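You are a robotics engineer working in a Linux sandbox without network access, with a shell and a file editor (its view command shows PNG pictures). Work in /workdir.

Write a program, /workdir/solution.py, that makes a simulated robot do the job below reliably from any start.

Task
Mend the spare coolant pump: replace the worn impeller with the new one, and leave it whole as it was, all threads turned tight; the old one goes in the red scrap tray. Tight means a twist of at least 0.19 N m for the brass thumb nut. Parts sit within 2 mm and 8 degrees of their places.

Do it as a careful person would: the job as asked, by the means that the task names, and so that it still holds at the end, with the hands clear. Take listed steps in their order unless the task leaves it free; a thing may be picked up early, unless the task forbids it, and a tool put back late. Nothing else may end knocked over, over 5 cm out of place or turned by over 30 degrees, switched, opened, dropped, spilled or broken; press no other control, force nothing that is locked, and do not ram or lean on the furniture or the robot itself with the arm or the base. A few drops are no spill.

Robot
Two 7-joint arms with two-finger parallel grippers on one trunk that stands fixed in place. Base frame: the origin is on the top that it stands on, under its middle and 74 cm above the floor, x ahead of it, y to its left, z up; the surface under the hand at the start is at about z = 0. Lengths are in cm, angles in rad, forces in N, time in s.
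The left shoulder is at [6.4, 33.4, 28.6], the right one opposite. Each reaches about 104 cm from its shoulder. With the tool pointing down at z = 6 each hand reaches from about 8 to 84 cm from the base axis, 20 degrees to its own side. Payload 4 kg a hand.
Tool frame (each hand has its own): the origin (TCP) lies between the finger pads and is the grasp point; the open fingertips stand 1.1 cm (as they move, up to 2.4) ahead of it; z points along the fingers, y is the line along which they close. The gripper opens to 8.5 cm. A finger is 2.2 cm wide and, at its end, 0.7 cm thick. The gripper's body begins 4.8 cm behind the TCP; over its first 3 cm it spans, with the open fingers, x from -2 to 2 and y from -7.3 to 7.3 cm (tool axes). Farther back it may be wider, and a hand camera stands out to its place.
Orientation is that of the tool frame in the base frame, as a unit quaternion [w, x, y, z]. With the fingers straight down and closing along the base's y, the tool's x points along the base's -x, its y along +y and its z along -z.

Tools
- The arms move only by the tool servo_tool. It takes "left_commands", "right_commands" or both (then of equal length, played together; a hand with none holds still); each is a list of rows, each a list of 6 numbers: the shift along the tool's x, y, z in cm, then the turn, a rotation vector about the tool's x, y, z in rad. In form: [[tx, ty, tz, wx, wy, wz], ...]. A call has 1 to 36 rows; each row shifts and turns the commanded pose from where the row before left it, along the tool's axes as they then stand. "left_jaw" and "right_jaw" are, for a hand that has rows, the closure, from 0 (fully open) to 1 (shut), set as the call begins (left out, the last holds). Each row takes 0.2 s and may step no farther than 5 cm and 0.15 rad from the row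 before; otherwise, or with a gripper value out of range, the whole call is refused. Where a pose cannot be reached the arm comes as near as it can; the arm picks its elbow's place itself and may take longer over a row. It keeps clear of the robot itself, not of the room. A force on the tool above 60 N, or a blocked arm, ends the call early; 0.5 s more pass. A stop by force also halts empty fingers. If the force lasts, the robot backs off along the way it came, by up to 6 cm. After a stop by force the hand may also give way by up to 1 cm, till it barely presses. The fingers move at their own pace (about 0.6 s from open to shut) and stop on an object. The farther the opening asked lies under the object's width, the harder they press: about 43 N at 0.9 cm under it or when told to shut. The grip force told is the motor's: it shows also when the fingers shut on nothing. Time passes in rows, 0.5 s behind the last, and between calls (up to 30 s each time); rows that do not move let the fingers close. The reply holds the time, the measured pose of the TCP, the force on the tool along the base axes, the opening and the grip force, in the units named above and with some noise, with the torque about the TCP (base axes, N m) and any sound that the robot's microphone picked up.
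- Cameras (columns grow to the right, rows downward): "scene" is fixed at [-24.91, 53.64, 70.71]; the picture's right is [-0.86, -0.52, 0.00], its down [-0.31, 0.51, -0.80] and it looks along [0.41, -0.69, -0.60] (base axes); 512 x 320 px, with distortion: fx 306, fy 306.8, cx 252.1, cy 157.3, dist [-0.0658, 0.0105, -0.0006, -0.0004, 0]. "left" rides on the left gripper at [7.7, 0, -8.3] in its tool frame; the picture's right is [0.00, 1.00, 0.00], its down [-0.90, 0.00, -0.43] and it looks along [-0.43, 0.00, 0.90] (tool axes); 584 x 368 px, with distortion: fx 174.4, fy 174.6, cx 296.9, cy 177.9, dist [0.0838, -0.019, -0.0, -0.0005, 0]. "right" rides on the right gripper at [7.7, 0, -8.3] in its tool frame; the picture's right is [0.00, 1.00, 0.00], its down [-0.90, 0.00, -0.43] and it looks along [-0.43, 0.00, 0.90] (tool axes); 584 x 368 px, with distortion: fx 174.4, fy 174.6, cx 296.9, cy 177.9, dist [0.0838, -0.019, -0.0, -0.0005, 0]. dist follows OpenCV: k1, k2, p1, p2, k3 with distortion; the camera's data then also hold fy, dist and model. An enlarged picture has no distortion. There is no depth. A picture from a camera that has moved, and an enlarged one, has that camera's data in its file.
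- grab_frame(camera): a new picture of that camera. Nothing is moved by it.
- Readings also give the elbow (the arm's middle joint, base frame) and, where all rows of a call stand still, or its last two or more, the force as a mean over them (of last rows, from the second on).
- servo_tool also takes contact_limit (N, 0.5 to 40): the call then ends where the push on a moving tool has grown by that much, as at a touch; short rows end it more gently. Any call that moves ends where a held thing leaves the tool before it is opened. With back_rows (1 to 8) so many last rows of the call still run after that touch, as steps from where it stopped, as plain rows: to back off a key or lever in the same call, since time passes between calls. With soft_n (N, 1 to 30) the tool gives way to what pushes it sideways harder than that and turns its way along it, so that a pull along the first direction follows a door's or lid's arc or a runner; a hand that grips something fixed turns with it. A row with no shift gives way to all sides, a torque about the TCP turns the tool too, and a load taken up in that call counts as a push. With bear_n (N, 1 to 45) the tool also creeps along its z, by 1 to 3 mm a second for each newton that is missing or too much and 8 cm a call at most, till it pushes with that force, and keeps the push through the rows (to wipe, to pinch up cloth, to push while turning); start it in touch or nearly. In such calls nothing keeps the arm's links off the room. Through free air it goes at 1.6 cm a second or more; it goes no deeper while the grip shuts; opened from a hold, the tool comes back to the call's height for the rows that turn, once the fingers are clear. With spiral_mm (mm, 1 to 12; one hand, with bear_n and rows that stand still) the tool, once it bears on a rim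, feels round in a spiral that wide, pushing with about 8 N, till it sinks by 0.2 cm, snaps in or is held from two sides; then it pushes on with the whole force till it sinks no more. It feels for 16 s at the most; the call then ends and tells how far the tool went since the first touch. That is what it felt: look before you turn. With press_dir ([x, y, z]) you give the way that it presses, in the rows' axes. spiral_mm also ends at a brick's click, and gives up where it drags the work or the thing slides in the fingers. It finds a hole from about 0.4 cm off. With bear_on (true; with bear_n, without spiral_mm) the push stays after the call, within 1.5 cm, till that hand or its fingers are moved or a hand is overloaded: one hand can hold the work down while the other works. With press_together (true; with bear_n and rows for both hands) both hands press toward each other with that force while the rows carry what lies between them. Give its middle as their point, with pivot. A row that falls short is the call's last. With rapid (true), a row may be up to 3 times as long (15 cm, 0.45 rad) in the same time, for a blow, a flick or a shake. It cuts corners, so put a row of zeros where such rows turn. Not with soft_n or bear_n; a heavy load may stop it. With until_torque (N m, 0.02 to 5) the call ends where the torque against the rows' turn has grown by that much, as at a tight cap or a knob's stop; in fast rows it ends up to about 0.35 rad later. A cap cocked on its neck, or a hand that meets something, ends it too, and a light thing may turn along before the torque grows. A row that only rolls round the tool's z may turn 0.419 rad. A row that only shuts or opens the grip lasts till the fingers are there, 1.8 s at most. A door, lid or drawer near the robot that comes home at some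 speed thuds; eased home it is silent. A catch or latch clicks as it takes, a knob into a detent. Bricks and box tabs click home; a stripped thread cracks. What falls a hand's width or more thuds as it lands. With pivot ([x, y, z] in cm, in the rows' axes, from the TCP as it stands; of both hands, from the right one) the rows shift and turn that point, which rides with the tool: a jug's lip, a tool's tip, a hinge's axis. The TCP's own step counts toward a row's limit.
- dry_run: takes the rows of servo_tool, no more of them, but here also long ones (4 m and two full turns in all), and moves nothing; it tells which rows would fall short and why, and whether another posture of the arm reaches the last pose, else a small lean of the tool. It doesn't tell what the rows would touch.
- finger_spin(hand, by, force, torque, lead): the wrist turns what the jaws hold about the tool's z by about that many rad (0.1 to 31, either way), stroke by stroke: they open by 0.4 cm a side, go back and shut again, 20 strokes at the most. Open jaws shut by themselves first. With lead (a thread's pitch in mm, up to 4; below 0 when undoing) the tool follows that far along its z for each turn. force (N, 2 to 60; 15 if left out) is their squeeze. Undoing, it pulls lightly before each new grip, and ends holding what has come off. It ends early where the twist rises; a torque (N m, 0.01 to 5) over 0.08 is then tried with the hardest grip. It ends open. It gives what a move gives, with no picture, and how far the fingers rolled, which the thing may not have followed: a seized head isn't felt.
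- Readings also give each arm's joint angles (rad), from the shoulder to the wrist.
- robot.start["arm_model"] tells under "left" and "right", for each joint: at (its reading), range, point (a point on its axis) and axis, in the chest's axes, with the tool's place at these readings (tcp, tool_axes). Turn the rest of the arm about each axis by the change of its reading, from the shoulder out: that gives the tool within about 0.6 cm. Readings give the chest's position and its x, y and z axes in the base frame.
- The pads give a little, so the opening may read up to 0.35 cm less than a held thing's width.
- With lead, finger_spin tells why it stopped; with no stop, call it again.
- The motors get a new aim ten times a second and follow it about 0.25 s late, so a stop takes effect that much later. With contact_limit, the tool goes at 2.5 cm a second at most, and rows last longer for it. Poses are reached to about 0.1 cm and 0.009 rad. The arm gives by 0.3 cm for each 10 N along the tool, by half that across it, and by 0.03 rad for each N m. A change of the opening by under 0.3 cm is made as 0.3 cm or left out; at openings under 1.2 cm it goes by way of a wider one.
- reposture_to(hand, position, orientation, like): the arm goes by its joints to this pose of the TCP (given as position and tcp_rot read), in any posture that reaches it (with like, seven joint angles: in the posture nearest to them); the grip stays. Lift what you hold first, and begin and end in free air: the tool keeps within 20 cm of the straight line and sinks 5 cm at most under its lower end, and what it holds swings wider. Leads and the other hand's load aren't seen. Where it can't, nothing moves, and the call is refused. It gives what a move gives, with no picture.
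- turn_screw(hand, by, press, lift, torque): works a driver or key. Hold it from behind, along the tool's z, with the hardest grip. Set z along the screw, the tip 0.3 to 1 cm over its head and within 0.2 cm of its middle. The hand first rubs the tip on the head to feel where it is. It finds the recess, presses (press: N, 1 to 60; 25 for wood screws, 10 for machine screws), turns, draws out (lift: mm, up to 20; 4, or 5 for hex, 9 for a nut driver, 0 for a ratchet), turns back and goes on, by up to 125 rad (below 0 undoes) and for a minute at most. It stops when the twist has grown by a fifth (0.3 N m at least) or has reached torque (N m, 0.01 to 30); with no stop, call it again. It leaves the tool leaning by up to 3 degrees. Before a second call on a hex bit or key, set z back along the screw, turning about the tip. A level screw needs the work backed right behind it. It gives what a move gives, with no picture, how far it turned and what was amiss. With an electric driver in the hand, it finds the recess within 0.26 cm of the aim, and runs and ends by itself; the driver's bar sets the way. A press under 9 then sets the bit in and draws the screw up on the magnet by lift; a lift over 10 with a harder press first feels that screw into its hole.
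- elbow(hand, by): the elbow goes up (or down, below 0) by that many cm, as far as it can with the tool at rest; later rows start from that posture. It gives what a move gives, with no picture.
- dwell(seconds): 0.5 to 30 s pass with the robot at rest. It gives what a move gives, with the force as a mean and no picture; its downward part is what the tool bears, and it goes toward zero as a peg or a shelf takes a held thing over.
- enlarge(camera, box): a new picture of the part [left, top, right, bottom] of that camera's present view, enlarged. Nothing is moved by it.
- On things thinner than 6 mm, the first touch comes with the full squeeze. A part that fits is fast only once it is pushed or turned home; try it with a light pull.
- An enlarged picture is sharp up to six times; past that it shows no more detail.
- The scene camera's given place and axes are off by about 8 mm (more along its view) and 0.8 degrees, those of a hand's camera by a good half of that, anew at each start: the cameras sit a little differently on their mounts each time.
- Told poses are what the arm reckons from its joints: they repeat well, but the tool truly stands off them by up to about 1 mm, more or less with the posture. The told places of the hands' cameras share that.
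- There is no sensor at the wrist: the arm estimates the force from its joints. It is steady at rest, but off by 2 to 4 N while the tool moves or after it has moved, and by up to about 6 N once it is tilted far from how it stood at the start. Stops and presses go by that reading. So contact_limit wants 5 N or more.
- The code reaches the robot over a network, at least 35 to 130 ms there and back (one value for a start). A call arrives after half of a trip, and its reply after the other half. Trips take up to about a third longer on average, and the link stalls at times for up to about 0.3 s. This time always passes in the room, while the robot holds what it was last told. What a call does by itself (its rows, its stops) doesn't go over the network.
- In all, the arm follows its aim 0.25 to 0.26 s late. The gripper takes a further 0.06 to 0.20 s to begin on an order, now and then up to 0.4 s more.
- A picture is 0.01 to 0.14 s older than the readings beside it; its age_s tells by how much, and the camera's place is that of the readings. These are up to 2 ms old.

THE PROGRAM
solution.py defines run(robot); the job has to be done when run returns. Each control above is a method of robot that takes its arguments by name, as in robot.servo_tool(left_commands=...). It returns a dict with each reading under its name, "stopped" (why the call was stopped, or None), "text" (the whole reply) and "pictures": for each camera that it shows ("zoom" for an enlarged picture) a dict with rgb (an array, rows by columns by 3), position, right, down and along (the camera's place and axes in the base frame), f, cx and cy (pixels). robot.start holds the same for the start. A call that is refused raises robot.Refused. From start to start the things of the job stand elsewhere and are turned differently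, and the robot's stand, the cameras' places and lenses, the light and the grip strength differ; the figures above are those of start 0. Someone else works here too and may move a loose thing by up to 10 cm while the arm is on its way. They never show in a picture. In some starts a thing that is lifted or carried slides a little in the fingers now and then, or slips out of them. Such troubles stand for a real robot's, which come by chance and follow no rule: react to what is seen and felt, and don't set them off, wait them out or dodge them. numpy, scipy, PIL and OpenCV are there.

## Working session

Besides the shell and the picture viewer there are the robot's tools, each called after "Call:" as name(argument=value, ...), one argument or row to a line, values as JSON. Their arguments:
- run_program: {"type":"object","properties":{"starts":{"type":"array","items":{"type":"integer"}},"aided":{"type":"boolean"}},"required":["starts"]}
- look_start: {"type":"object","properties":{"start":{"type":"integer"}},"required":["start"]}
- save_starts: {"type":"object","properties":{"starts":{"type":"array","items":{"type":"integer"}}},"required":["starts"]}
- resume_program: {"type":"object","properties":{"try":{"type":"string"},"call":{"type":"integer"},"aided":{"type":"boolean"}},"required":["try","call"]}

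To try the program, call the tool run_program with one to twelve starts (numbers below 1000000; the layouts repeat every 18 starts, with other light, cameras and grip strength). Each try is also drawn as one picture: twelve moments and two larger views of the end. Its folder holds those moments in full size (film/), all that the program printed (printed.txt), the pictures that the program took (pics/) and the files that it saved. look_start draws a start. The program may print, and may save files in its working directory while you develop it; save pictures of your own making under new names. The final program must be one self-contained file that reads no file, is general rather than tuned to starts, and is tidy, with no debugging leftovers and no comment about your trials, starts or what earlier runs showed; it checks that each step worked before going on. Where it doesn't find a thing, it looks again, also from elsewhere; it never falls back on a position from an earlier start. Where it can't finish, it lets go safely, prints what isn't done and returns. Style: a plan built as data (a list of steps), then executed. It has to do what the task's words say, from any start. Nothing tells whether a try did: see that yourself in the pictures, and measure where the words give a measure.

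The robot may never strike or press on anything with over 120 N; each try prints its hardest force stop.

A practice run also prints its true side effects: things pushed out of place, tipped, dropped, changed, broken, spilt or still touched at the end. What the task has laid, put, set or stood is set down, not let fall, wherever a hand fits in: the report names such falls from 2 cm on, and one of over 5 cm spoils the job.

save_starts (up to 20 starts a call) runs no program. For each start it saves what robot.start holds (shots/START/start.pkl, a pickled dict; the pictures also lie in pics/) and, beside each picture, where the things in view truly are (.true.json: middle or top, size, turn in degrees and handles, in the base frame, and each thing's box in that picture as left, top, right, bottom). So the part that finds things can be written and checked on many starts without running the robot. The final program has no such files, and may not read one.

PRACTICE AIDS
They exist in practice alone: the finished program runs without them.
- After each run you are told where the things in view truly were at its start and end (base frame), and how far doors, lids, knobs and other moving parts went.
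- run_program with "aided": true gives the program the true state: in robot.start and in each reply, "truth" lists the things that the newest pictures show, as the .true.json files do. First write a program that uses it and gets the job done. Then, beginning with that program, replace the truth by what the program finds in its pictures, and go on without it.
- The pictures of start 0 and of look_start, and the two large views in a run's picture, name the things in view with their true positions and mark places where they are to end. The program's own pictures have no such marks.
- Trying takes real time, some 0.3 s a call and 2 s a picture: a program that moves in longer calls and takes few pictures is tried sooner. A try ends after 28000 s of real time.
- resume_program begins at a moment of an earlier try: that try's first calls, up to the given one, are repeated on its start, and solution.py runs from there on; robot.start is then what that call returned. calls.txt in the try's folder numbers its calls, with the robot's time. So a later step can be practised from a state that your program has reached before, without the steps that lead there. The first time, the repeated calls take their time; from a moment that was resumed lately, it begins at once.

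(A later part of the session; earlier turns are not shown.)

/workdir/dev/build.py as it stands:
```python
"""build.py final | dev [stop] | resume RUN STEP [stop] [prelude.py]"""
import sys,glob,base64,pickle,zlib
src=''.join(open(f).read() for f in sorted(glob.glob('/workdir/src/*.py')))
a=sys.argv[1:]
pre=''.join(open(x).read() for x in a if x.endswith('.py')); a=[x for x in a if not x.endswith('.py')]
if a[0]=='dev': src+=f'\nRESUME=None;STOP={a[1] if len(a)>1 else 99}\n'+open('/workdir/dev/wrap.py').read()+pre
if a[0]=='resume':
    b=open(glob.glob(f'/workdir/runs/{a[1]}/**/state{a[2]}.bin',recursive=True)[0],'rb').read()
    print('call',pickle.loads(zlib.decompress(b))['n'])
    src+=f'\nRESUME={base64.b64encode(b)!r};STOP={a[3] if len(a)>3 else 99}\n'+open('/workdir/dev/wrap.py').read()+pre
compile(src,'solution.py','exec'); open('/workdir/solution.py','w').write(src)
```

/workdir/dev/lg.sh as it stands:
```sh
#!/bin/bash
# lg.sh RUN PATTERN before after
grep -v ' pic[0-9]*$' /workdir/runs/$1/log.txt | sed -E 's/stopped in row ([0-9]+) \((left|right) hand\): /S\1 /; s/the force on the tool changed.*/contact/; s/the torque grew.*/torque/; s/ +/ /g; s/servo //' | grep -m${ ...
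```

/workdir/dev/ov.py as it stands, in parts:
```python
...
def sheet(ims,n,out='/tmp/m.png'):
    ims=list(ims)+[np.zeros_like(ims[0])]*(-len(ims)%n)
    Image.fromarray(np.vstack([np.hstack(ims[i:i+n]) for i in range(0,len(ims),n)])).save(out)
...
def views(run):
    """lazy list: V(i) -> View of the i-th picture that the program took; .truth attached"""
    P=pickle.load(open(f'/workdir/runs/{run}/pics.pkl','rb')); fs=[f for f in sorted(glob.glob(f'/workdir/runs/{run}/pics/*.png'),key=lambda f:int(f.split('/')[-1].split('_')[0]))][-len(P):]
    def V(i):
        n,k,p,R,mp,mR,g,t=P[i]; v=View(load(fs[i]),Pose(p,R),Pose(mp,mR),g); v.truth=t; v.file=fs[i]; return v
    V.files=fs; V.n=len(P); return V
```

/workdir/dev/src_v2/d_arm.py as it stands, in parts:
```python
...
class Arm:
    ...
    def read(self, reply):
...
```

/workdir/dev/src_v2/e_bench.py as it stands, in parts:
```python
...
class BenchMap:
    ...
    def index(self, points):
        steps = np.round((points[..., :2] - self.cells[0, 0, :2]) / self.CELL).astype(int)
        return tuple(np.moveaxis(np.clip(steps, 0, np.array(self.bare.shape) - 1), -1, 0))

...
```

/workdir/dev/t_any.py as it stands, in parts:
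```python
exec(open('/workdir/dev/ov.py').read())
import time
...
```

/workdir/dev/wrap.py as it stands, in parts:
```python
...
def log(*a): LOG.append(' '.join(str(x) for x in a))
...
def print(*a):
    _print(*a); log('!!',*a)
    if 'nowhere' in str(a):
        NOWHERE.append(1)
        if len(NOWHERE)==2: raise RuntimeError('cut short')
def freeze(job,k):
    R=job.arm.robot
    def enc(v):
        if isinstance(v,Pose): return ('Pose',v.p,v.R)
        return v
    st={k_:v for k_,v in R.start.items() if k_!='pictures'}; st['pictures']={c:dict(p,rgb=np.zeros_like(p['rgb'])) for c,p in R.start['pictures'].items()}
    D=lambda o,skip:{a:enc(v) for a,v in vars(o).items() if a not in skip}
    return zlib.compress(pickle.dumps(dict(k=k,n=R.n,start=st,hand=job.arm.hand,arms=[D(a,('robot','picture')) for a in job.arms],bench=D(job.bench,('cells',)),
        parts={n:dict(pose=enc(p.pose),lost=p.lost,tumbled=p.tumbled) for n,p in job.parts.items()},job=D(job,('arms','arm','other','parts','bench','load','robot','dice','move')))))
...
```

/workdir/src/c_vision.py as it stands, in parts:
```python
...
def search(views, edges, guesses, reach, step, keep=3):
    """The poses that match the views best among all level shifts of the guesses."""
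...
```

```bash
cd /workdir; for s in 24 33 25 21; do echo "--- $s"; W=170 dev/lg.sh 033_start$s 'slipped out' 5 0 1; done; echo; W=150 dev/lg.sh 033_start27 '== step 11' 0 60 1
```

```text
--- 24
 #107 t260.8 r 19 [ 8.86 15.84 14.96] y-33.4 t0.4 F [-2.6 -0.2 0.1] g 3.67 0 e64 
 #108 t265.7 r 19 [ 8.81 15.76 15.28] y-163.2 t0.1 F [-5.3 1.1 0.3] g 2.45 39 e58 
 #109 t268.4 r 7 [ 8.86 15.85 16.12] y-163.1 t0.1 F [-2.4 0.8 0.9] g 2.45 39 e58 
 #110 t270.3 r 3 [ 8.89 15.73 17.19] y-163.1 t0.2 F [-2.5 0.2 1.5] g 2.45 39 e58 
 #112 t273.4 r 34 [19.57 20.93 21.05] y-179.7 t0.2 F [-2.3 -0.5 0.6] g 0.0 31 e57 ['heard: thud', 'S8 the held thing left the tool; the commanded pose is now the measured
!! unscrew the far nut: the far nut slipped out of the fingers
--- 33
 inspect far nut [25.47 21.05 0. ] y89.5 t0.0 true [([24.0, 4.5, 0.8], 32.0, 0), ([25.5, 21.0, 0.8], 85.0, 0)]
 #251 t504.0 r 9 [25.55 20.97 2.65] y0.1 t0.2 F [ 1.5 -0.5 -2.4] g 3.76 0 e51 
 #252 t505.1 r 1 [25.56 20.98 2.66] y0.1 t0.4 F [ 1.3 0. -1.3] g 2.45 45 e51 
 #253 t506.3 r 3 [25.51 21.01 3.69] y0.1 t0.4 F [ 0.2 0. -2. ] g 2.45 45 e51 
 #255 t508.6 r 14 [24.13 15.79 24.72] y0.1 t0.4 F [ 1.5 0. -0.1] g 0.0 36 e62 ['heard: thud', 'S8 the held thing left the tool; the commanded pose is now the measured one
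!! screw the far nut tight: the far nut slipped out of the fingers
--- 25
 #121 t290.1 r 12 [ 8.75 9.98 18.45] y-0.1 t0.0 F [0. 0.2 1.1] g 5.12 0 e67 
 #122 t292.5 r 9 [ 8.75 9.96 14.43] y-0.1 t0.1 F [-0.5 0.9 0.5] g 5.12 0 e66 
 #123 t294.0 r 1 [ 8.75 9.95 14.45] y-0.1 t0.0 F [0.1 0.1 0.1] g 3.76 43 e66 
 #124 t296.3 r 9 [ 8.77 9.97 18.02] y-0.1 t0.0 F [-0.5 0.4 -1.3] g 3.81 43 e67 
 #126 t298.2 r 27 [-1.85 17.15 18.02] y3.2 t0.5 F [-0.1 1.3 -0.9] g 0.0 35 e64 ['S5 the held thing left the tool; the commanded pose is now the measured one']
!! lift off the cover: the cover slipped out of the fingers
--- 21
 #121 t286.4 l 11 [11.26 -9.9 18.44] y-0.0 t0.3 F [-1. -1.5 3.5] g 5.15 0 e67 
 #122 t288.8 l 9 [11.22 -9.87 14.34] y0.0 t0.1 F [ 1.5 -1.2 1.8] g 5.15 0 e66 
 #123 t290.4 l 1 [11.22 -9.91 14.44] y0.0 t0.2 F [ 1.2 -1.7 3.3] g 3.75 39 e66 
 #124 t292.8 l 9 [11.24 -9.98 17.93] y0.0 t0.3 F [ 0.8 0.6 -1.7] g 3.75 38 e67 
 #126 t294.5 l 10 [23.24 -5.98 17.93] y-0.1 t0.5 F [ 1.2 -0.7 1.2] g 0.0 32 e67 ['S5 the held thing left the tool; the commanded pose is now the measured one']
!! lift off the cover: the cover slipped out of the fingers

== step 11 screw the near nut tight at call 320 t 632.3 cpu 28
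 #322 t636.6 l 16 [29.81 7.59 6.77] y0.0 t0.1 F [0.3 0. 0.7] g 3.72 0 e66 
 locate edges [29.85 7.53 0.01] y-89.8 t0.0 sup 0.93 d [-0.03 -0.03 0.01]
 inspect near nut [29.85 7.53 0. ] y-89.8 t0.0 true [([29.9, 7.5, 0.8], 21.0, 0), ([11.2, -15.8, 12.4], -13.0, 0)]
 #325 t640.2 l 9 [29.87 7.52 2.71] y0.0 t0.3 F [-1.7 -0.2 1. ] g 3.72 0 e63 
 #326 t641.3 l 1 [29.86 7.53 2.69] y0.0 t0.3 F [-2. -0.1 1.2] g 2.48 49 e63 
 #327 t642.5 l 3 [29.81 7.57 3.74] y0.0 t0.3 F [-0.6 -0.7 -2.5] g 2.48 49 e64 
 #329 t646.0 l 13 [11.24 -4.24 17.13] y-1.9 t0.1 F [-0.9 1.7 0.1] g 2.48 49 e68 
 locate nut_edges [11.27 -4.25 14.46] y-91.8 t0.3 sup 0.94 d [ 0.02 -0.01 0. ]
 held [0. 0.01 2.69] y89.8 t0.4 true [([11.3, -4.3, 15.2], 19.0, 0), ([11.2, -15.8, 12.4], -13.0, 0)]
 #332 t648.0 l 1 [11.2 -4.16 16.43] y-1.9 t0.2 F [-0.4 1.1 0.2] g 2.48 48 e68 
 #333 t650.9 l 12 [11.15 -4.2 14.99] y-2.1 t0.3 F [-2.2 1.9 6.7] g 2.48 49 e68 
 #334 t652.3 l 1 [11.15 -4.2 14.99] y-2.1 t0.3 F [-0.4 0. 1.5] g 3.76 0 e68 
 #335 t653.5 l 3 [11.24 -4.2 18.84] y-2.1 t0.3 F [-0.4 0.2 0.1] g 3.76 0 e69 
 #337 t654.3 l 1 [11.22 -4.21 18.94] y-2.1 t0.3 F [-0.6 0.2 -0.1] g 3.76 0 e69 
 #338 t656.7 l 9 [11.17 -4.15 14.96] y-2.1 t0.5 F [-1.3 0.2 1.4] g 3.76 0 e68 
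 #343 t658.4 l 5 [11.21 -4.24 15.04] y28.0 t0.1 F [ 0.1 1.5 -1.2] g 3.76 0 e68 
 #344 t664.4 l 19 [11.19 -4.2 14.94] y157.6 t0.1 F [ 0.3 -0.1 -1.4] g 2.48 48 e64 
 #345 t669.8 l 19 [11.18 -4.19 15.05] y27.8 t0.1 F [-2.3 1.9 2.1] g 3.76 0 e68 
 #346 t675.1 l 19 [11.21 -4.22 15. ] y157.7 t0.1 F [-3.4 0.9 -2.2] g 2.4 49 e65 
 #347 t679.9 l 19 [11.17 -4.2 15.04] y28.1 t0.3 F [-1.6 2.3 0.9] g 3.72 0 e67 
 #348 t684.6 l 19 [11.2 -4.21 14.95] y157.7 t0.2 F [-1. -0.4 -1.2] g 2.48 49 e66 
 #349 t689.4 l 19 [11.13 -4.2 14.85] y28.0 t0.2 F [-0.9 0.9 -0.8] g 3.68 0 e67 
 #350 t694.2 l 19 [11.23 -4.2 14.83] y157.5 t0.3 F [ 0.9 0.2 -0.7] g 2.48 49 e66 
 #351 t698.9 l 19 [11.07 -4.18 14.83] y27.9 t0.2 F [ 0.3 2.3 -0.8] g 3.64 0 e67 
 #352 t703.7 l 19 [11.26 -4.23 14.78] y157.6 t0.2 F [-0.1 0.4 0.5] g 2.4 49 e66 
 #353 t708.4 l 19 [11.14 -4.19 14.77] y28.1 t0.1 F [-1.1 1.7 0.3] g 3.72 0 e67 
 #354 t713.7 l 19 [11.22 -4.18 14.73] y157.6 t0.1 F [ 1.9 0.1 -1. ] g 2.48 49 e66 
 #355 t718.5 l 19 [11.17 -4.15 14.72] y28.2 t0.4 F [-2.6 -0.1 0.8] g 3.64 0 e67 
 #356 t724.6 l 19 [11.22 -4.2 14.66] y157.6 t0.3 F [ 2.6 -1.2 -0.6] g 2.48 49 e66 
 #357 t729.4 l 19 [11.15 -4.24 14.65] y27.8 t0.3 F [-0.9 0.8 0. ] g 3.68 0 e67 
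 #358 t732.4 l 19 [11.12 -4.18 14.68] y-20.3 t0.2 F [-0.6 1.3 0.4] g 2.4 49 e68 ['S6 torque
 #359 t733.4 l 1 [11.11 -4.18 14.67] y-20.3 t0.2 F [-0.8 1. -0.1] g 3.72 0 e68 
 #360 t734.5 l 3 [11.22 -4.18 14.53] y-20.2 t0.2 F [-1.5 1.4 -0.4] g 3.72 0 e67 
 #361 t739.7 l 21 [11.2 -4.19 14.51] y-94.8 t0.2 F [-0.3 0.9 -0.3] g 2.4 49 e68 
 #362 t740.6 l 1 [11.09 -4.18 14.63] y-94.8 t0.2 F [-2.5 1.8 -0.4] g 3.72 0 e68 
 #363 t742.9 l 8 [11.19 -4.23 14.56] y-19.8 t0.1 F [-1.3 0.5 0. ] g 3.72 0 e68 
 #364 t749.4 l 21 [11.19 -4.2 14.52] y-70.9 t0.2 F [-0.5 0.3 -1.1] g 2.48 49 e68 ['S16 torque
 #365 t750.3 l 1 [11.19 -4.21 14.53] y-70.9 t0.2 F [-0.8 -0.4 -1.1] g 3.68 0 e68 
 #366 t751.6 l 3 [11.18 -4.18 18.6 ] y-70.9 t0.0 F [ 0.2 1.6 -0.8] g 3.68 0 e69 
 locate edges [11.16 -4.16 11.78] y-90.1 t0.0 sup 0.83 d [-0.02 0.04 0.06]
 inspect near nut [11.16 -4.16 11.72] y-90.1 t0.0 true [([11.2, -4.2, 12.6], 34.0, 0), ([11.2, -15.8, 12.4], -13.0, 0)]
== step 12 take the hand clear at call 368 t 752.7 cpu 29
 #370 t756.2 l 12 [20.06 0.03 36.04] y0.2 t0.1 F [-1.9 1.8 0.4] g 3.68 0 e70 
!! done
```

```bash
cd /workdir && python3 - <<'E'
import glob,re
for f in sorted(glob.glob('runs/0[23][23-8]_start*/log.txt')):
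    L=open(f).read()
    for m in re.finditer(r'== step \d+ screw the (\w+) nut tight(.*?)(?=\n== |\Z)',L,re.S):
        out=[];y=None;tot=0
        for l in m.group(2).split('\n'):
            g=re.search(r'servo \w (\d+) \[.*?\] y(\S+) t\S+ F \[.*?\] g (\S+) (\d+)',l)
            if not g: continue
            yy=float(g.group(2))
            if int(g.group(4))>20 and y is not None and int(g.group(1))>=5 and abs(yy-y)>3 and out is not None:
                d=(y-yy)%360
                z=float(re.search(r'\[.*?(\S+)\s*\] y',l).group(1))
                if z<15.6:
                    tot+=d
                    if 'torque' in l or d<100: out.append('%.2f:%d%s'%(tot/360,d,'T' if 'torque' in l else ''))
            y=yy
        if out: print(f.split('/')[1],m.group(1),*out)
E
grep -E '#(358|364) ' runs/033_start27/log.txt | cut -c1-250; sed -n '358,366p' runs/033_start27/calls.txt | cut -c1-250; W=150 dev/lg.sh 033_start66 'cap is not home' 9 14 1
```

```text
025_start0 far 6.07:110T 6.08:4T
025_start0 near 6.04:101T 6.05:4T
025_start12 far 0.22:79 0.45:81 0.67:80 0.90:80 1.12:80 1.34:80 1.57:80 1.79:80 2.01:80 2.23:80 2.46:80 2.68:81 2.91:80 3.13:79 3.35:81 3.58:80 3.80:80 4.02:80 4.25:80 4.47:80 4.69:80 4.92:80 5.14:80 5.36:80 5.59:80 5.81:80 6.03:79 6.05:6T 6.06:4T
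025_start12 near 3.78:207T 3.97:69 6.03:49T 6.08:18T
025_start7 far 6.06:105T 6.11:18T
025_start7 near 6.10:119T
028_start1 far 2.17:138T 2.37:74 2.58:74 6.04:123T 6.25:74 6.28:9T
028_start1 near 4.50:5T 4.70:74 4.91:74 6.11:200T 6.32:73
028_start11 far 6.03:97T 6.24:74
028_start11 near 6.07:107T 6.27:73
028_start13 far 6.13:118T 6.33:74 6.35:6T
028_start13 near 6.07:111T 6.27:74
028_start2 far 6.06:106T 6.27:73 6.29:9T
028_start2 near 6.05:107T 6.26:73 6.29:10T
028_start3 far 6.06:106T 6.26:74 6.28:7T
028_start3 near 6.02:89T 6.22:73 6.24:4T
028_start4 far 6.08:114T 6.29:74
028_start4 near 6.04:102T 6.25:73
028_start5 far 6.09:119T 6.29:73 6.33:11T
028_start5 near 6.08:114T 6.29:74
028_start9 far 6.06:106T 6.26:74 6.30:12T
028_start9 near 6.00:83T 6.20:74
032_start1 far 1.78:160T 1.99:75 2.20:74 6.07:113T 6.28:74
032_start1 near 1.32:15T 1.53:74 1.74:74 6.06:171T 6.26:74
032_start17 far 4.03:69T 4.24:74 4.45:74 6.06:120T 6.27:73
032_start8 far 6.06:107T 6.26:74 6.29:11T
032_start8 near 0.34:123T 0.55:74 0.76:74 5.42:67T 5.63:74 5.84:74 6.06:78T 6.26:74 6.30:14T
033_start23 far 6.06:110T 6.27:74 6.29:5T
033_start23 near 6.06:108T 6.26:73 6.27:4T
033_start27 far 6.02:92T 6.23:73 6.25:7T
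033_start27 near 4.61:48T 4.82:74 4.96:51T
033_start28 far 6.11:113T 6.31:73
033_start28 near 6.03:96T 6.23:74 6.24:3T
033_start32 far 0.74:35T 0.94:74 1.15:74 1.29:51T 1.50:74 1.71:74 3.16:60T 3.36:74 3.57:74 6.12:225T 6.33:74 6.37:16T
033_start32 near 6.03:99T 6.24:74 6.29:19T
033_start34 far 6.06:95T 6.27:73 6.29:8T
033_start34 near 1.68:142T 1.88:74 2.09:74 6.06:45T 6.26:74
033_start35 far 6.06:107T 6.26:74
033_start35 near 3.76:200T 3.97:75 4.17:74 6.04:210T 6.25:74 6.28:11T
033_start36 far 4.06:78T 4.26:74 4.47:75 6.07:113T 6.27:73
033_start36 near 6.07:113T 6.28:73
033_start66 far 0.19:70 0.39:69 0.58:69 0.78:69 0.97:69 1.16:70 1.36:70 1.55:69 1.75:70 1.94:69 2.13:69 2.33:69 2.52:70 2.72:70 2.91:69 3.11:69 3.30:69 3.49:69 3.69:70 3.88:69 4.08:70 4.27:69 4.46:69 4.66:70 4.85:69 5.04:69 5.24:69 5.43:69 5.63:70 5.82:70 6.02:69 6.07:18T 6.26:69
033_start66 near 6.05:102T 6.25:73 6.28:10T
  #358 t732.4 servo l 19 [11.12 -4.18 14.68] y-20.3 t0.2 F [-0.6  1.3  0.4] g 2.4 49 e68 ['stopped in row 6 (left hand): the torque grew by the amount asked; the commanded pose is now the measured one']
  #364 t749.4 servo l 21 [11.19 -4.2  14.52] y-70.9 t0.2 F [-0.5  0.3 -1.1] g 2.48 49 e68 ['stopped in row 16 (left hand): the torque grew by the amount asked; the commanded pose is now the measured one']
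358 732.4 s servo_tool
359 733.4 s servo_tool
360 734.5 s servo_tool
361 739.7 s servo_tool
362 740.6 s servo_tool
363 742.9 s servo_tool
364 749.4 s servo_tool
365 750.3 s servo_tool
366 751.6 s servo_tool
 inspect cap [13.64 19.9 11.9 ] y89.6 t0.0 true [([13.8, 20.0, 12.7], -45.0, 0)]
== step 8 press the shaft cap home at call 272 t 567.6 cpu 23
 locate edges [13.64 19.89 11.99] y89.6 t0.0 sup 0.97 d [-0.07 -0.01 0.09]
 inspect cap [13.64 19.89 11.9 ] y89.6 t0.0 true [([13.8, 20.0, 12.7], -45.0, 0)]
 #276 t570.5 r 1 [13.77 19.88 19.64] y0.0 t0.3 F [ 0.2 -0.3 -1.1] g 0.0 28 e62 
 #277 t571.7 r 3 [13.84 19.91 16.52] y0.0 t0.3 F [-0.5 0.6 0. ] g 0.0 29 e62 
 #278 t577.1 r 24 [13.74 20.02 15.65] y0.0 t0.8 F [-1.6 -6.1 25.3] g 0.0 30 e62 ['heard: snap']
 #279 t578.1 r 2 [13.64 19.78 18.12] y0.0 t0.6 F [-0.3 0.8 0.6] g 0.0 29 e62 
 #280 t579.3 r 1 [13.65 19.85 18.17] y0.0 t0.6 F [0. 0.7 0.4] g 2.89 0 e62 
!! press the shaft cap home: the cap is not home
 #281 t580.3 r 1 [13.65 19.85 18.17] y0.0 t0.6 F [0.1 0.7 0.6] g 4.21 0 e62 
 #282 t583.0 r 11 [13.65 19.9 23.24] y0.0 t0.6 F [ 0.7 0.1 -1.4] g 4.21 0 e63 
 locate edges [13.68 19.92 11.94] y89.8 t0.0 sup 0.96 d [-0.03 0.01 0.04]
 inspect cap [13.68 19.92 11.9 ] y89.8 t0.0 true [([13.8, 20.0, 12.6], -45.0, 0)]
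 #286 t587.3 r 9 [13.77 19.91 19.71] y45.0 t0.3 F [ 0.6 -0.8 0.8] g 0.0 33 e63 
 #287 t588.5 r 3 [13.76 19.98 16.61] y45.0 t0.3 F [-0.1 0. 0.2] g 0.0 32 e62 
 #288 t594.0 r 24 [13.74 19.98 15.69] y45.2 t0.3 F [0.3 0.3 2.8] g 0.0 30 e62 ['S24 contact
 #289 t595.0 r 2 [13.63 19.86 19.67] y44.7 t0.3 F [ 0.3 0.8 -0.2] g 0.0 32 e63 
 #290 t596.2 r 1 [13.65 19.86 19.67] y44.7 t0.3 F [ 0.2 0.9 -0.1] g 2.89 0 e63 
 locate edges [13.65 19.92 11.95] y89.8 t0.0 sup 0.96 d [-0.06 0.02 0.05]
 inspect cap [13.65 19.92 11.9 ] y89.8 t0.0 true [([13.8, 20.0, 12.6], -45.0, 0)]
== step 9 put on the cover at call 292 t 597.3 cpu 24
 #294 t600.5 r 11 [25.49 28.56 7.51] y0.1 t0.3 F [ 0.4 0.4 -0.1] g 5.07 0 e50 
 locate edges [25.51 28.52 0.04] y90.2 t0.0 sup 0.98 d [ 0. -0.01 0.04]
```

```bash
cd /workdir
cat > dev/p4.py <<'E'

def prelude(job):
    """practice only: watch where a slipped part goes"""
    def recover():
        R=job.arm.robot
        for k in range(7):
            r=R._r.grab_frame(camera=job.arm.hand)
            print(r.get('clock'),[(t['centre'],t.get('tilt')) for t in r['truth'] if 'nut' in t['name']])
        raise RuntimeError('seen')
    job.recover=recover
E
python3 dev/build.py resume 033_start33 10 11 dev/p4.py; grep -A12 '== step 10' runs/033_start33/log.txt | cut -c1-200
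```

```text
call 246
== step 10 screw the far nut tight at call 246 t 497.2 cpu 25
  #248 t500.3 servo r 10 [25.54 21.01  6.69] y0.1 t0.1 F [2.8 0.7 0.8] g 3.76 0 e53 
  #250 enlarge pic36
    locate edges [25.47 21.05  0.03] y89.5 t0.0 sup 0.85 d [-0.02  0.02  0.03]
    inspect far nut [25.47 21.05  0.  ] y89.5 t0.0 true [([24.0, 4.5, 0.8], 32.0, 0), ([25.5, 21.0, 0.8], 85.0, 0)]
  #251 t504.0 servo r 9 [25.55 20.97  2.65] y0.1 t0.2 F [ 1.5 -0.5 -2.4] g 3.76 0 e51 
  #252 t505.1 servo r 1 [25.56 20.98  2.66] y0.1 t0.4 F [ 1.3  0.  -1.3] g 2.45 45 e51 
  #253 t506.3 servo r 3 [25.51 21.01  3.69] y0.1 t0.4 F [ 0.2  0.  -2. ] g 2.45 45 e51 
  #255 t508.6 servo r 14 [24.13 15.79 24.72] y0.1 t0.4 F [ 1.5  0.  -0.1] g 0.0 36 e62 ['heard: thud', 'stopped in row 8 (right hand): the held thing left the tool; the commanded pose is now the measu
!! screw the far nut tight: the far nut slipped out of the fingers
  #256 t509.8 servo r 1 [24.14 15.81 24.7 ] y0.1 t0.3 F [ 1.3 -0.1 -0.5] g 1.28 0 e62 ['heard: thud']
  #257 t512.4 servo r 10 [24.13 15.72 29.75] y0.1 t0.5 F [ 1.1  1.3 -1.7] g 1.28 0 e63 
  #259 t513.5 servo r 1 [24.06 15.86 26.99] y0.1 t0.2 F [ 1.5 -0.7  0. ] g 1.28 0 e62 
```

Call:
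resume_program(
  try="runs/033_start33",
  call=246,
  aided=true,
)

```text
start 33: the program ran to its end; ended at 497 s after 0 calls; force stops 0; side effects: none; picture: runs/034_start33/film.png
truly, at the start (base frame, cm): new impeller middle [22.6, 28.1, 1.3], turned 41.0 degrees; pump cover middle [13.8, 15.0, 12.7], turned 90.0 degrees; brass thumb nut middle [13.8, 9.2, 12.5], turned 90.0 degrees; brass thumb nut middle [13.8, 20.8, 12.5], turned 90.0 degrees; red scrap tray top [17.1, -10.3, 0.4], turned 112.0 degrees
truly, at the end (base frame, cm): new impeller middle [13.8, 15.0, 10.6], turned 90.0 degrees; pump cover middle [13.8, 15.0, 12.7], turned 90.0 degrees; white shaft cap middle [13.8, 15.0, 12.6], turned 90.0 degrees; brass thumb nut middle [24.0, 4.5, 0.8], turned 32.0 degrees; brass thumb nut middle [25.5, 21.0, 0.8], turned 85.0 degrees; worn impeller middle [17.2, -9.5, 1.7], turned 90.0 degrees; red scrap tray top [17.1, -10.3, 0.4], turned 112.0 degrees; red scrap tray middle [17.1, -10.3, 1.5], turned 112.0 degrees; leaflet middle [-16.5, 34.4, 13.3], turned 104.0 degrees
Traceback (most recent call last):
  File "solution.py", line 1620, in run
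    open(f'state{k}.bin','wb').write(freeze(job,k)); log(f'== step {k} {PLAN[k][0]} at call {R.n} t {R.t} cpu {time.process_time():.0f}')
  File "solution.py", line 1603, in freeze
    return zlib.compress(pickle.dumps(dict(k=k,n=R.n,start=st,hand=job.arm.hand,arms=[D(a,('robot','picture')) for a in job.arms],bench=D(job.bench,('cells',)),
AttributeError: Can't get local object 'prelude.<locals>.recover'
```

```bash
cd /workdir && sed -i "s/if a not in skip}/if a not in skip and type(v).__name__!='function'}/" dev/wrap.py && python3 dev/build.py resume 033_start33 10 11 dev/p4.py
```

```text
call 246
```

Call:
resume_program(
  try="runs/033_start33",
  call=246,
  aided=true,
)

```text
start 33: the program ran to its end; ended at 667 s after 64 calls; force stops 0; side effects: none; picture: runs/035_start33/film.png
truly, at the start (base frame, cm): new impeller middle [22.6, 28.1, 1.3], turned 41.0 degrees; pump cover middle [13.8, 15.0, 12.7], turned 90.0 degrees; brass thumb nut middle [13.8, 9.2, 12.5], turned 90.0 degrees; brass thumb nut middle [13.8, 20.8, 12.5], turned 90.0 degrees; red scrap tray top [17.1, -10.3, 0.4], turned 112.0 degrees
truly, at the end (base frame, cm): pump cover middle [13.8, 15.0, 12.7], turned 90.0 degrees; white shaft cap middle [13.8, 15.0, 12.6], turned 90.0 degrees; brass thumb nut middle [24.0, 4.5, 0.8], turned 32.0 degrees; brass thumb nut middle [13.8, 20.8, 12.4], turned 58.0 degrees; worn impeller middle [17.2, -9.5, 1.7], turned 90.0 degrees; red scrap tray top [17.1, -10.3, 0.4], turned 112.0 degrees; leaflet middle [-16.5, 34.4, 13.3], turned 104.0 degrees; red scrap tray middle [17.1, -10.3, 1.5], turned 112.0 degrees
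done
```

```bash
cd /workdir && for s in 25 21; do echo "--- $s"; W=130 dev/lg.sh 033_start$s 'slipped out' 0 26 1 | grep -v locate; done; cat > /tmp/a.py <<'E'
exec(open('/workdir/dev/ov.py').read())
import re
ims=[]
for s in (25,21):
    L=open(f'/workdir/runs/033_start{s}/log.txt').read(); L=L[L.index('slipped out'):]
    V=views(f'033_start{s}')
    for i in re.findall(r'grab_frame pic(\d+)',L)[:2]: ims.append((255*(V(int(i)).rgb/255.)**.7).astype(np.uint8))
sheet(ims,2)
E
python3 /tmp/a.py
```

```text
--- 25
!! lift off the cover: the cover slipped out of the fingers
 #127 t299.1 r 1 [-1.86 17.16 17.97] y3.2 t0.3 F [-0.3 1. -0.6] g 1.28 0 e64 
 #128 t301.7 r 10 [-1.81 17.25 23.06] y3.2 t0.3 F [ 0.2 0.4 -0.3] g 1.28 0 e65 
 #130 t302.9 r 2 [-1.83 17.08 27. ] y0.2 t0.3 F [-0.7 0.2 0.3] g 1.28 0 e66 
 #133 t309.2 r 27 [-1.87 17.07 27. ] y179.8 t0.2 F [-0.9 -0.1 0.4] g 1.28 0 e63 
 any 1 cover [-17.76 41.04 4.84] t48 sup 0.19
 examine cover [-18.79 42.58 1.2 ] -> None true [([7.9, 21.7, 11.9], -81.0, 13)]
 any 1 cover [ 8.67 65.55 5.18] t41 sup 0.13
 examine cover [ 7.05 72.02 1.2 ] -> None true [([7.9, 21.7, 11.9], -81.0, 13)]
 #140 t320.1 r 25 [ 2.55 -0.67 27.03] y60.0 t0.1 F [-0.1 0.4 0. ] g 1.28 0 e71 
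 #143 t323.2 r 11 [-1.82 22.15 27.03] y120.0 t0.3 F [-0.4 0.9 0.3] g 1.28 0 e62 
 #146 t329.9 r 29 [21.93 4. 42.06] y-0.1 t0.2 F [0. 1.2 0. ] g 1.28 0 e70 
 any 1 cover [11.26 7.83 4.32] t29 sup 0.29
 examine cover [12.63 9.79 1.2 ] -> None true [([7.9, 21.7, 11.8], -81.0, 13)]
 any 1 cover [6.08 1.01 5.88] t43 sup 0.24
 examine cover [ 1.05 -0.01 1.2 ] -> None true [([7.9, 21.7, 11.8], -81.0, 13)]
 #153 t336.9 r 7 [20.02 17.66 35.97] y0.0 t0.3 F [-0.1 0. 0.7] g 1.28 0 e65 
 any 1 cover [10.34 12.36 0.64] t40 sup 0.30
 examine cover [12.61 10.59 1.2 ] -> None true [([7.9, 21.7, 11.8], -81.0, 13)]
 any 1 cover [ 4.16 5.07 11.11] t29 sup 0.30
 examine cover [ 5.69 2.64 12.8 ] -> None true [([7.9, 21.7, 11.8], -81.0, 13)]
--- 21
!! lift off the cover: the cover slipped out of the fingers
 #127 t295.5 l 1 [23.25 -5.99 17.94] y-0.1 t0.5 F [ 0.9 -0.8 1.9] g 1.27 0 e67 
 #128 t298.2 l 11 [23.29 -5.97 22.94] y-0.1 t0.5 F [ 0.3 -1.3 0.7] g 1.27 0 e68 
 #130 t299.4 l 2 [23.19 -6.07 26.97] y-0.1 t0.3 F [ 0.9 -0.1 1.7] g 1.27 0 e68 
 any 1 cover [22.05 -8.79 1.94] t12 sup 0.17
 examine cover [20.94 -7.23 1.2 ] -> None true [([23.4, -6.5, 1.8], -164.0, 180)]
 #135 t308.1 l 27 [23.25 -6. 26.95] y179.9 t0.2 F [-0.4 0.8 2.8] g 1.27 0 e68 
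 any 1 cover [18.56 -7.69 2.74] t10 sup 0.18
 examine cover [21.24 -6.43 1.2 ] -> None true [([23.4, -6.5, 1.8], -164.0, 180)]
 any 1 cover [ 8.51 -34.78 2.86] t12 sup 0.11
 examine cover [ 6.51 -37.28 1.2 ] -> None true [([23.4, -6.5, 1.8], -164.0, 180)]
 any 1 cover [ 9.5 22.93 6.82] t47 sup 0.26
 examine cover [ 7.09 31.63 1.2 ] -> None true [([23.4, -6.5, 1.8], -164.0, 180)]
 #144 t319.0 l 15 [23.19 11.92 26.92] y-90.2 t0.2 F [ 0.2 -1.8 0.7] g 1.27 0 e71 
 any 1 cover [16.84 -4.05 5.57] t8 sup 0.22
 examine cover [19.91 -5.58 1.2 ] -> None true [([23.4, -6.5, 1.8], -164.0, 180)]
 #149 t324.2 l 9 [ 23.23 -11.08 26.96] y-90.1 t0.2 F [-0.1 1. 3.1] g 1.27 0 e67 
 any 1 cover [ 16.8 -11.94 6.24] t47 sup 0.28
 examine cover [19.75 -8.67 1.2 ] -> None true [([23.4, -6.5, 1.8], -164.0, 180)]
 #154 t330.4 l 15 [21.95 -3.96 42.03] y0.2 t0.1 F [ 0.8 -1.1 3.1] g 1.27 0 e70 
```

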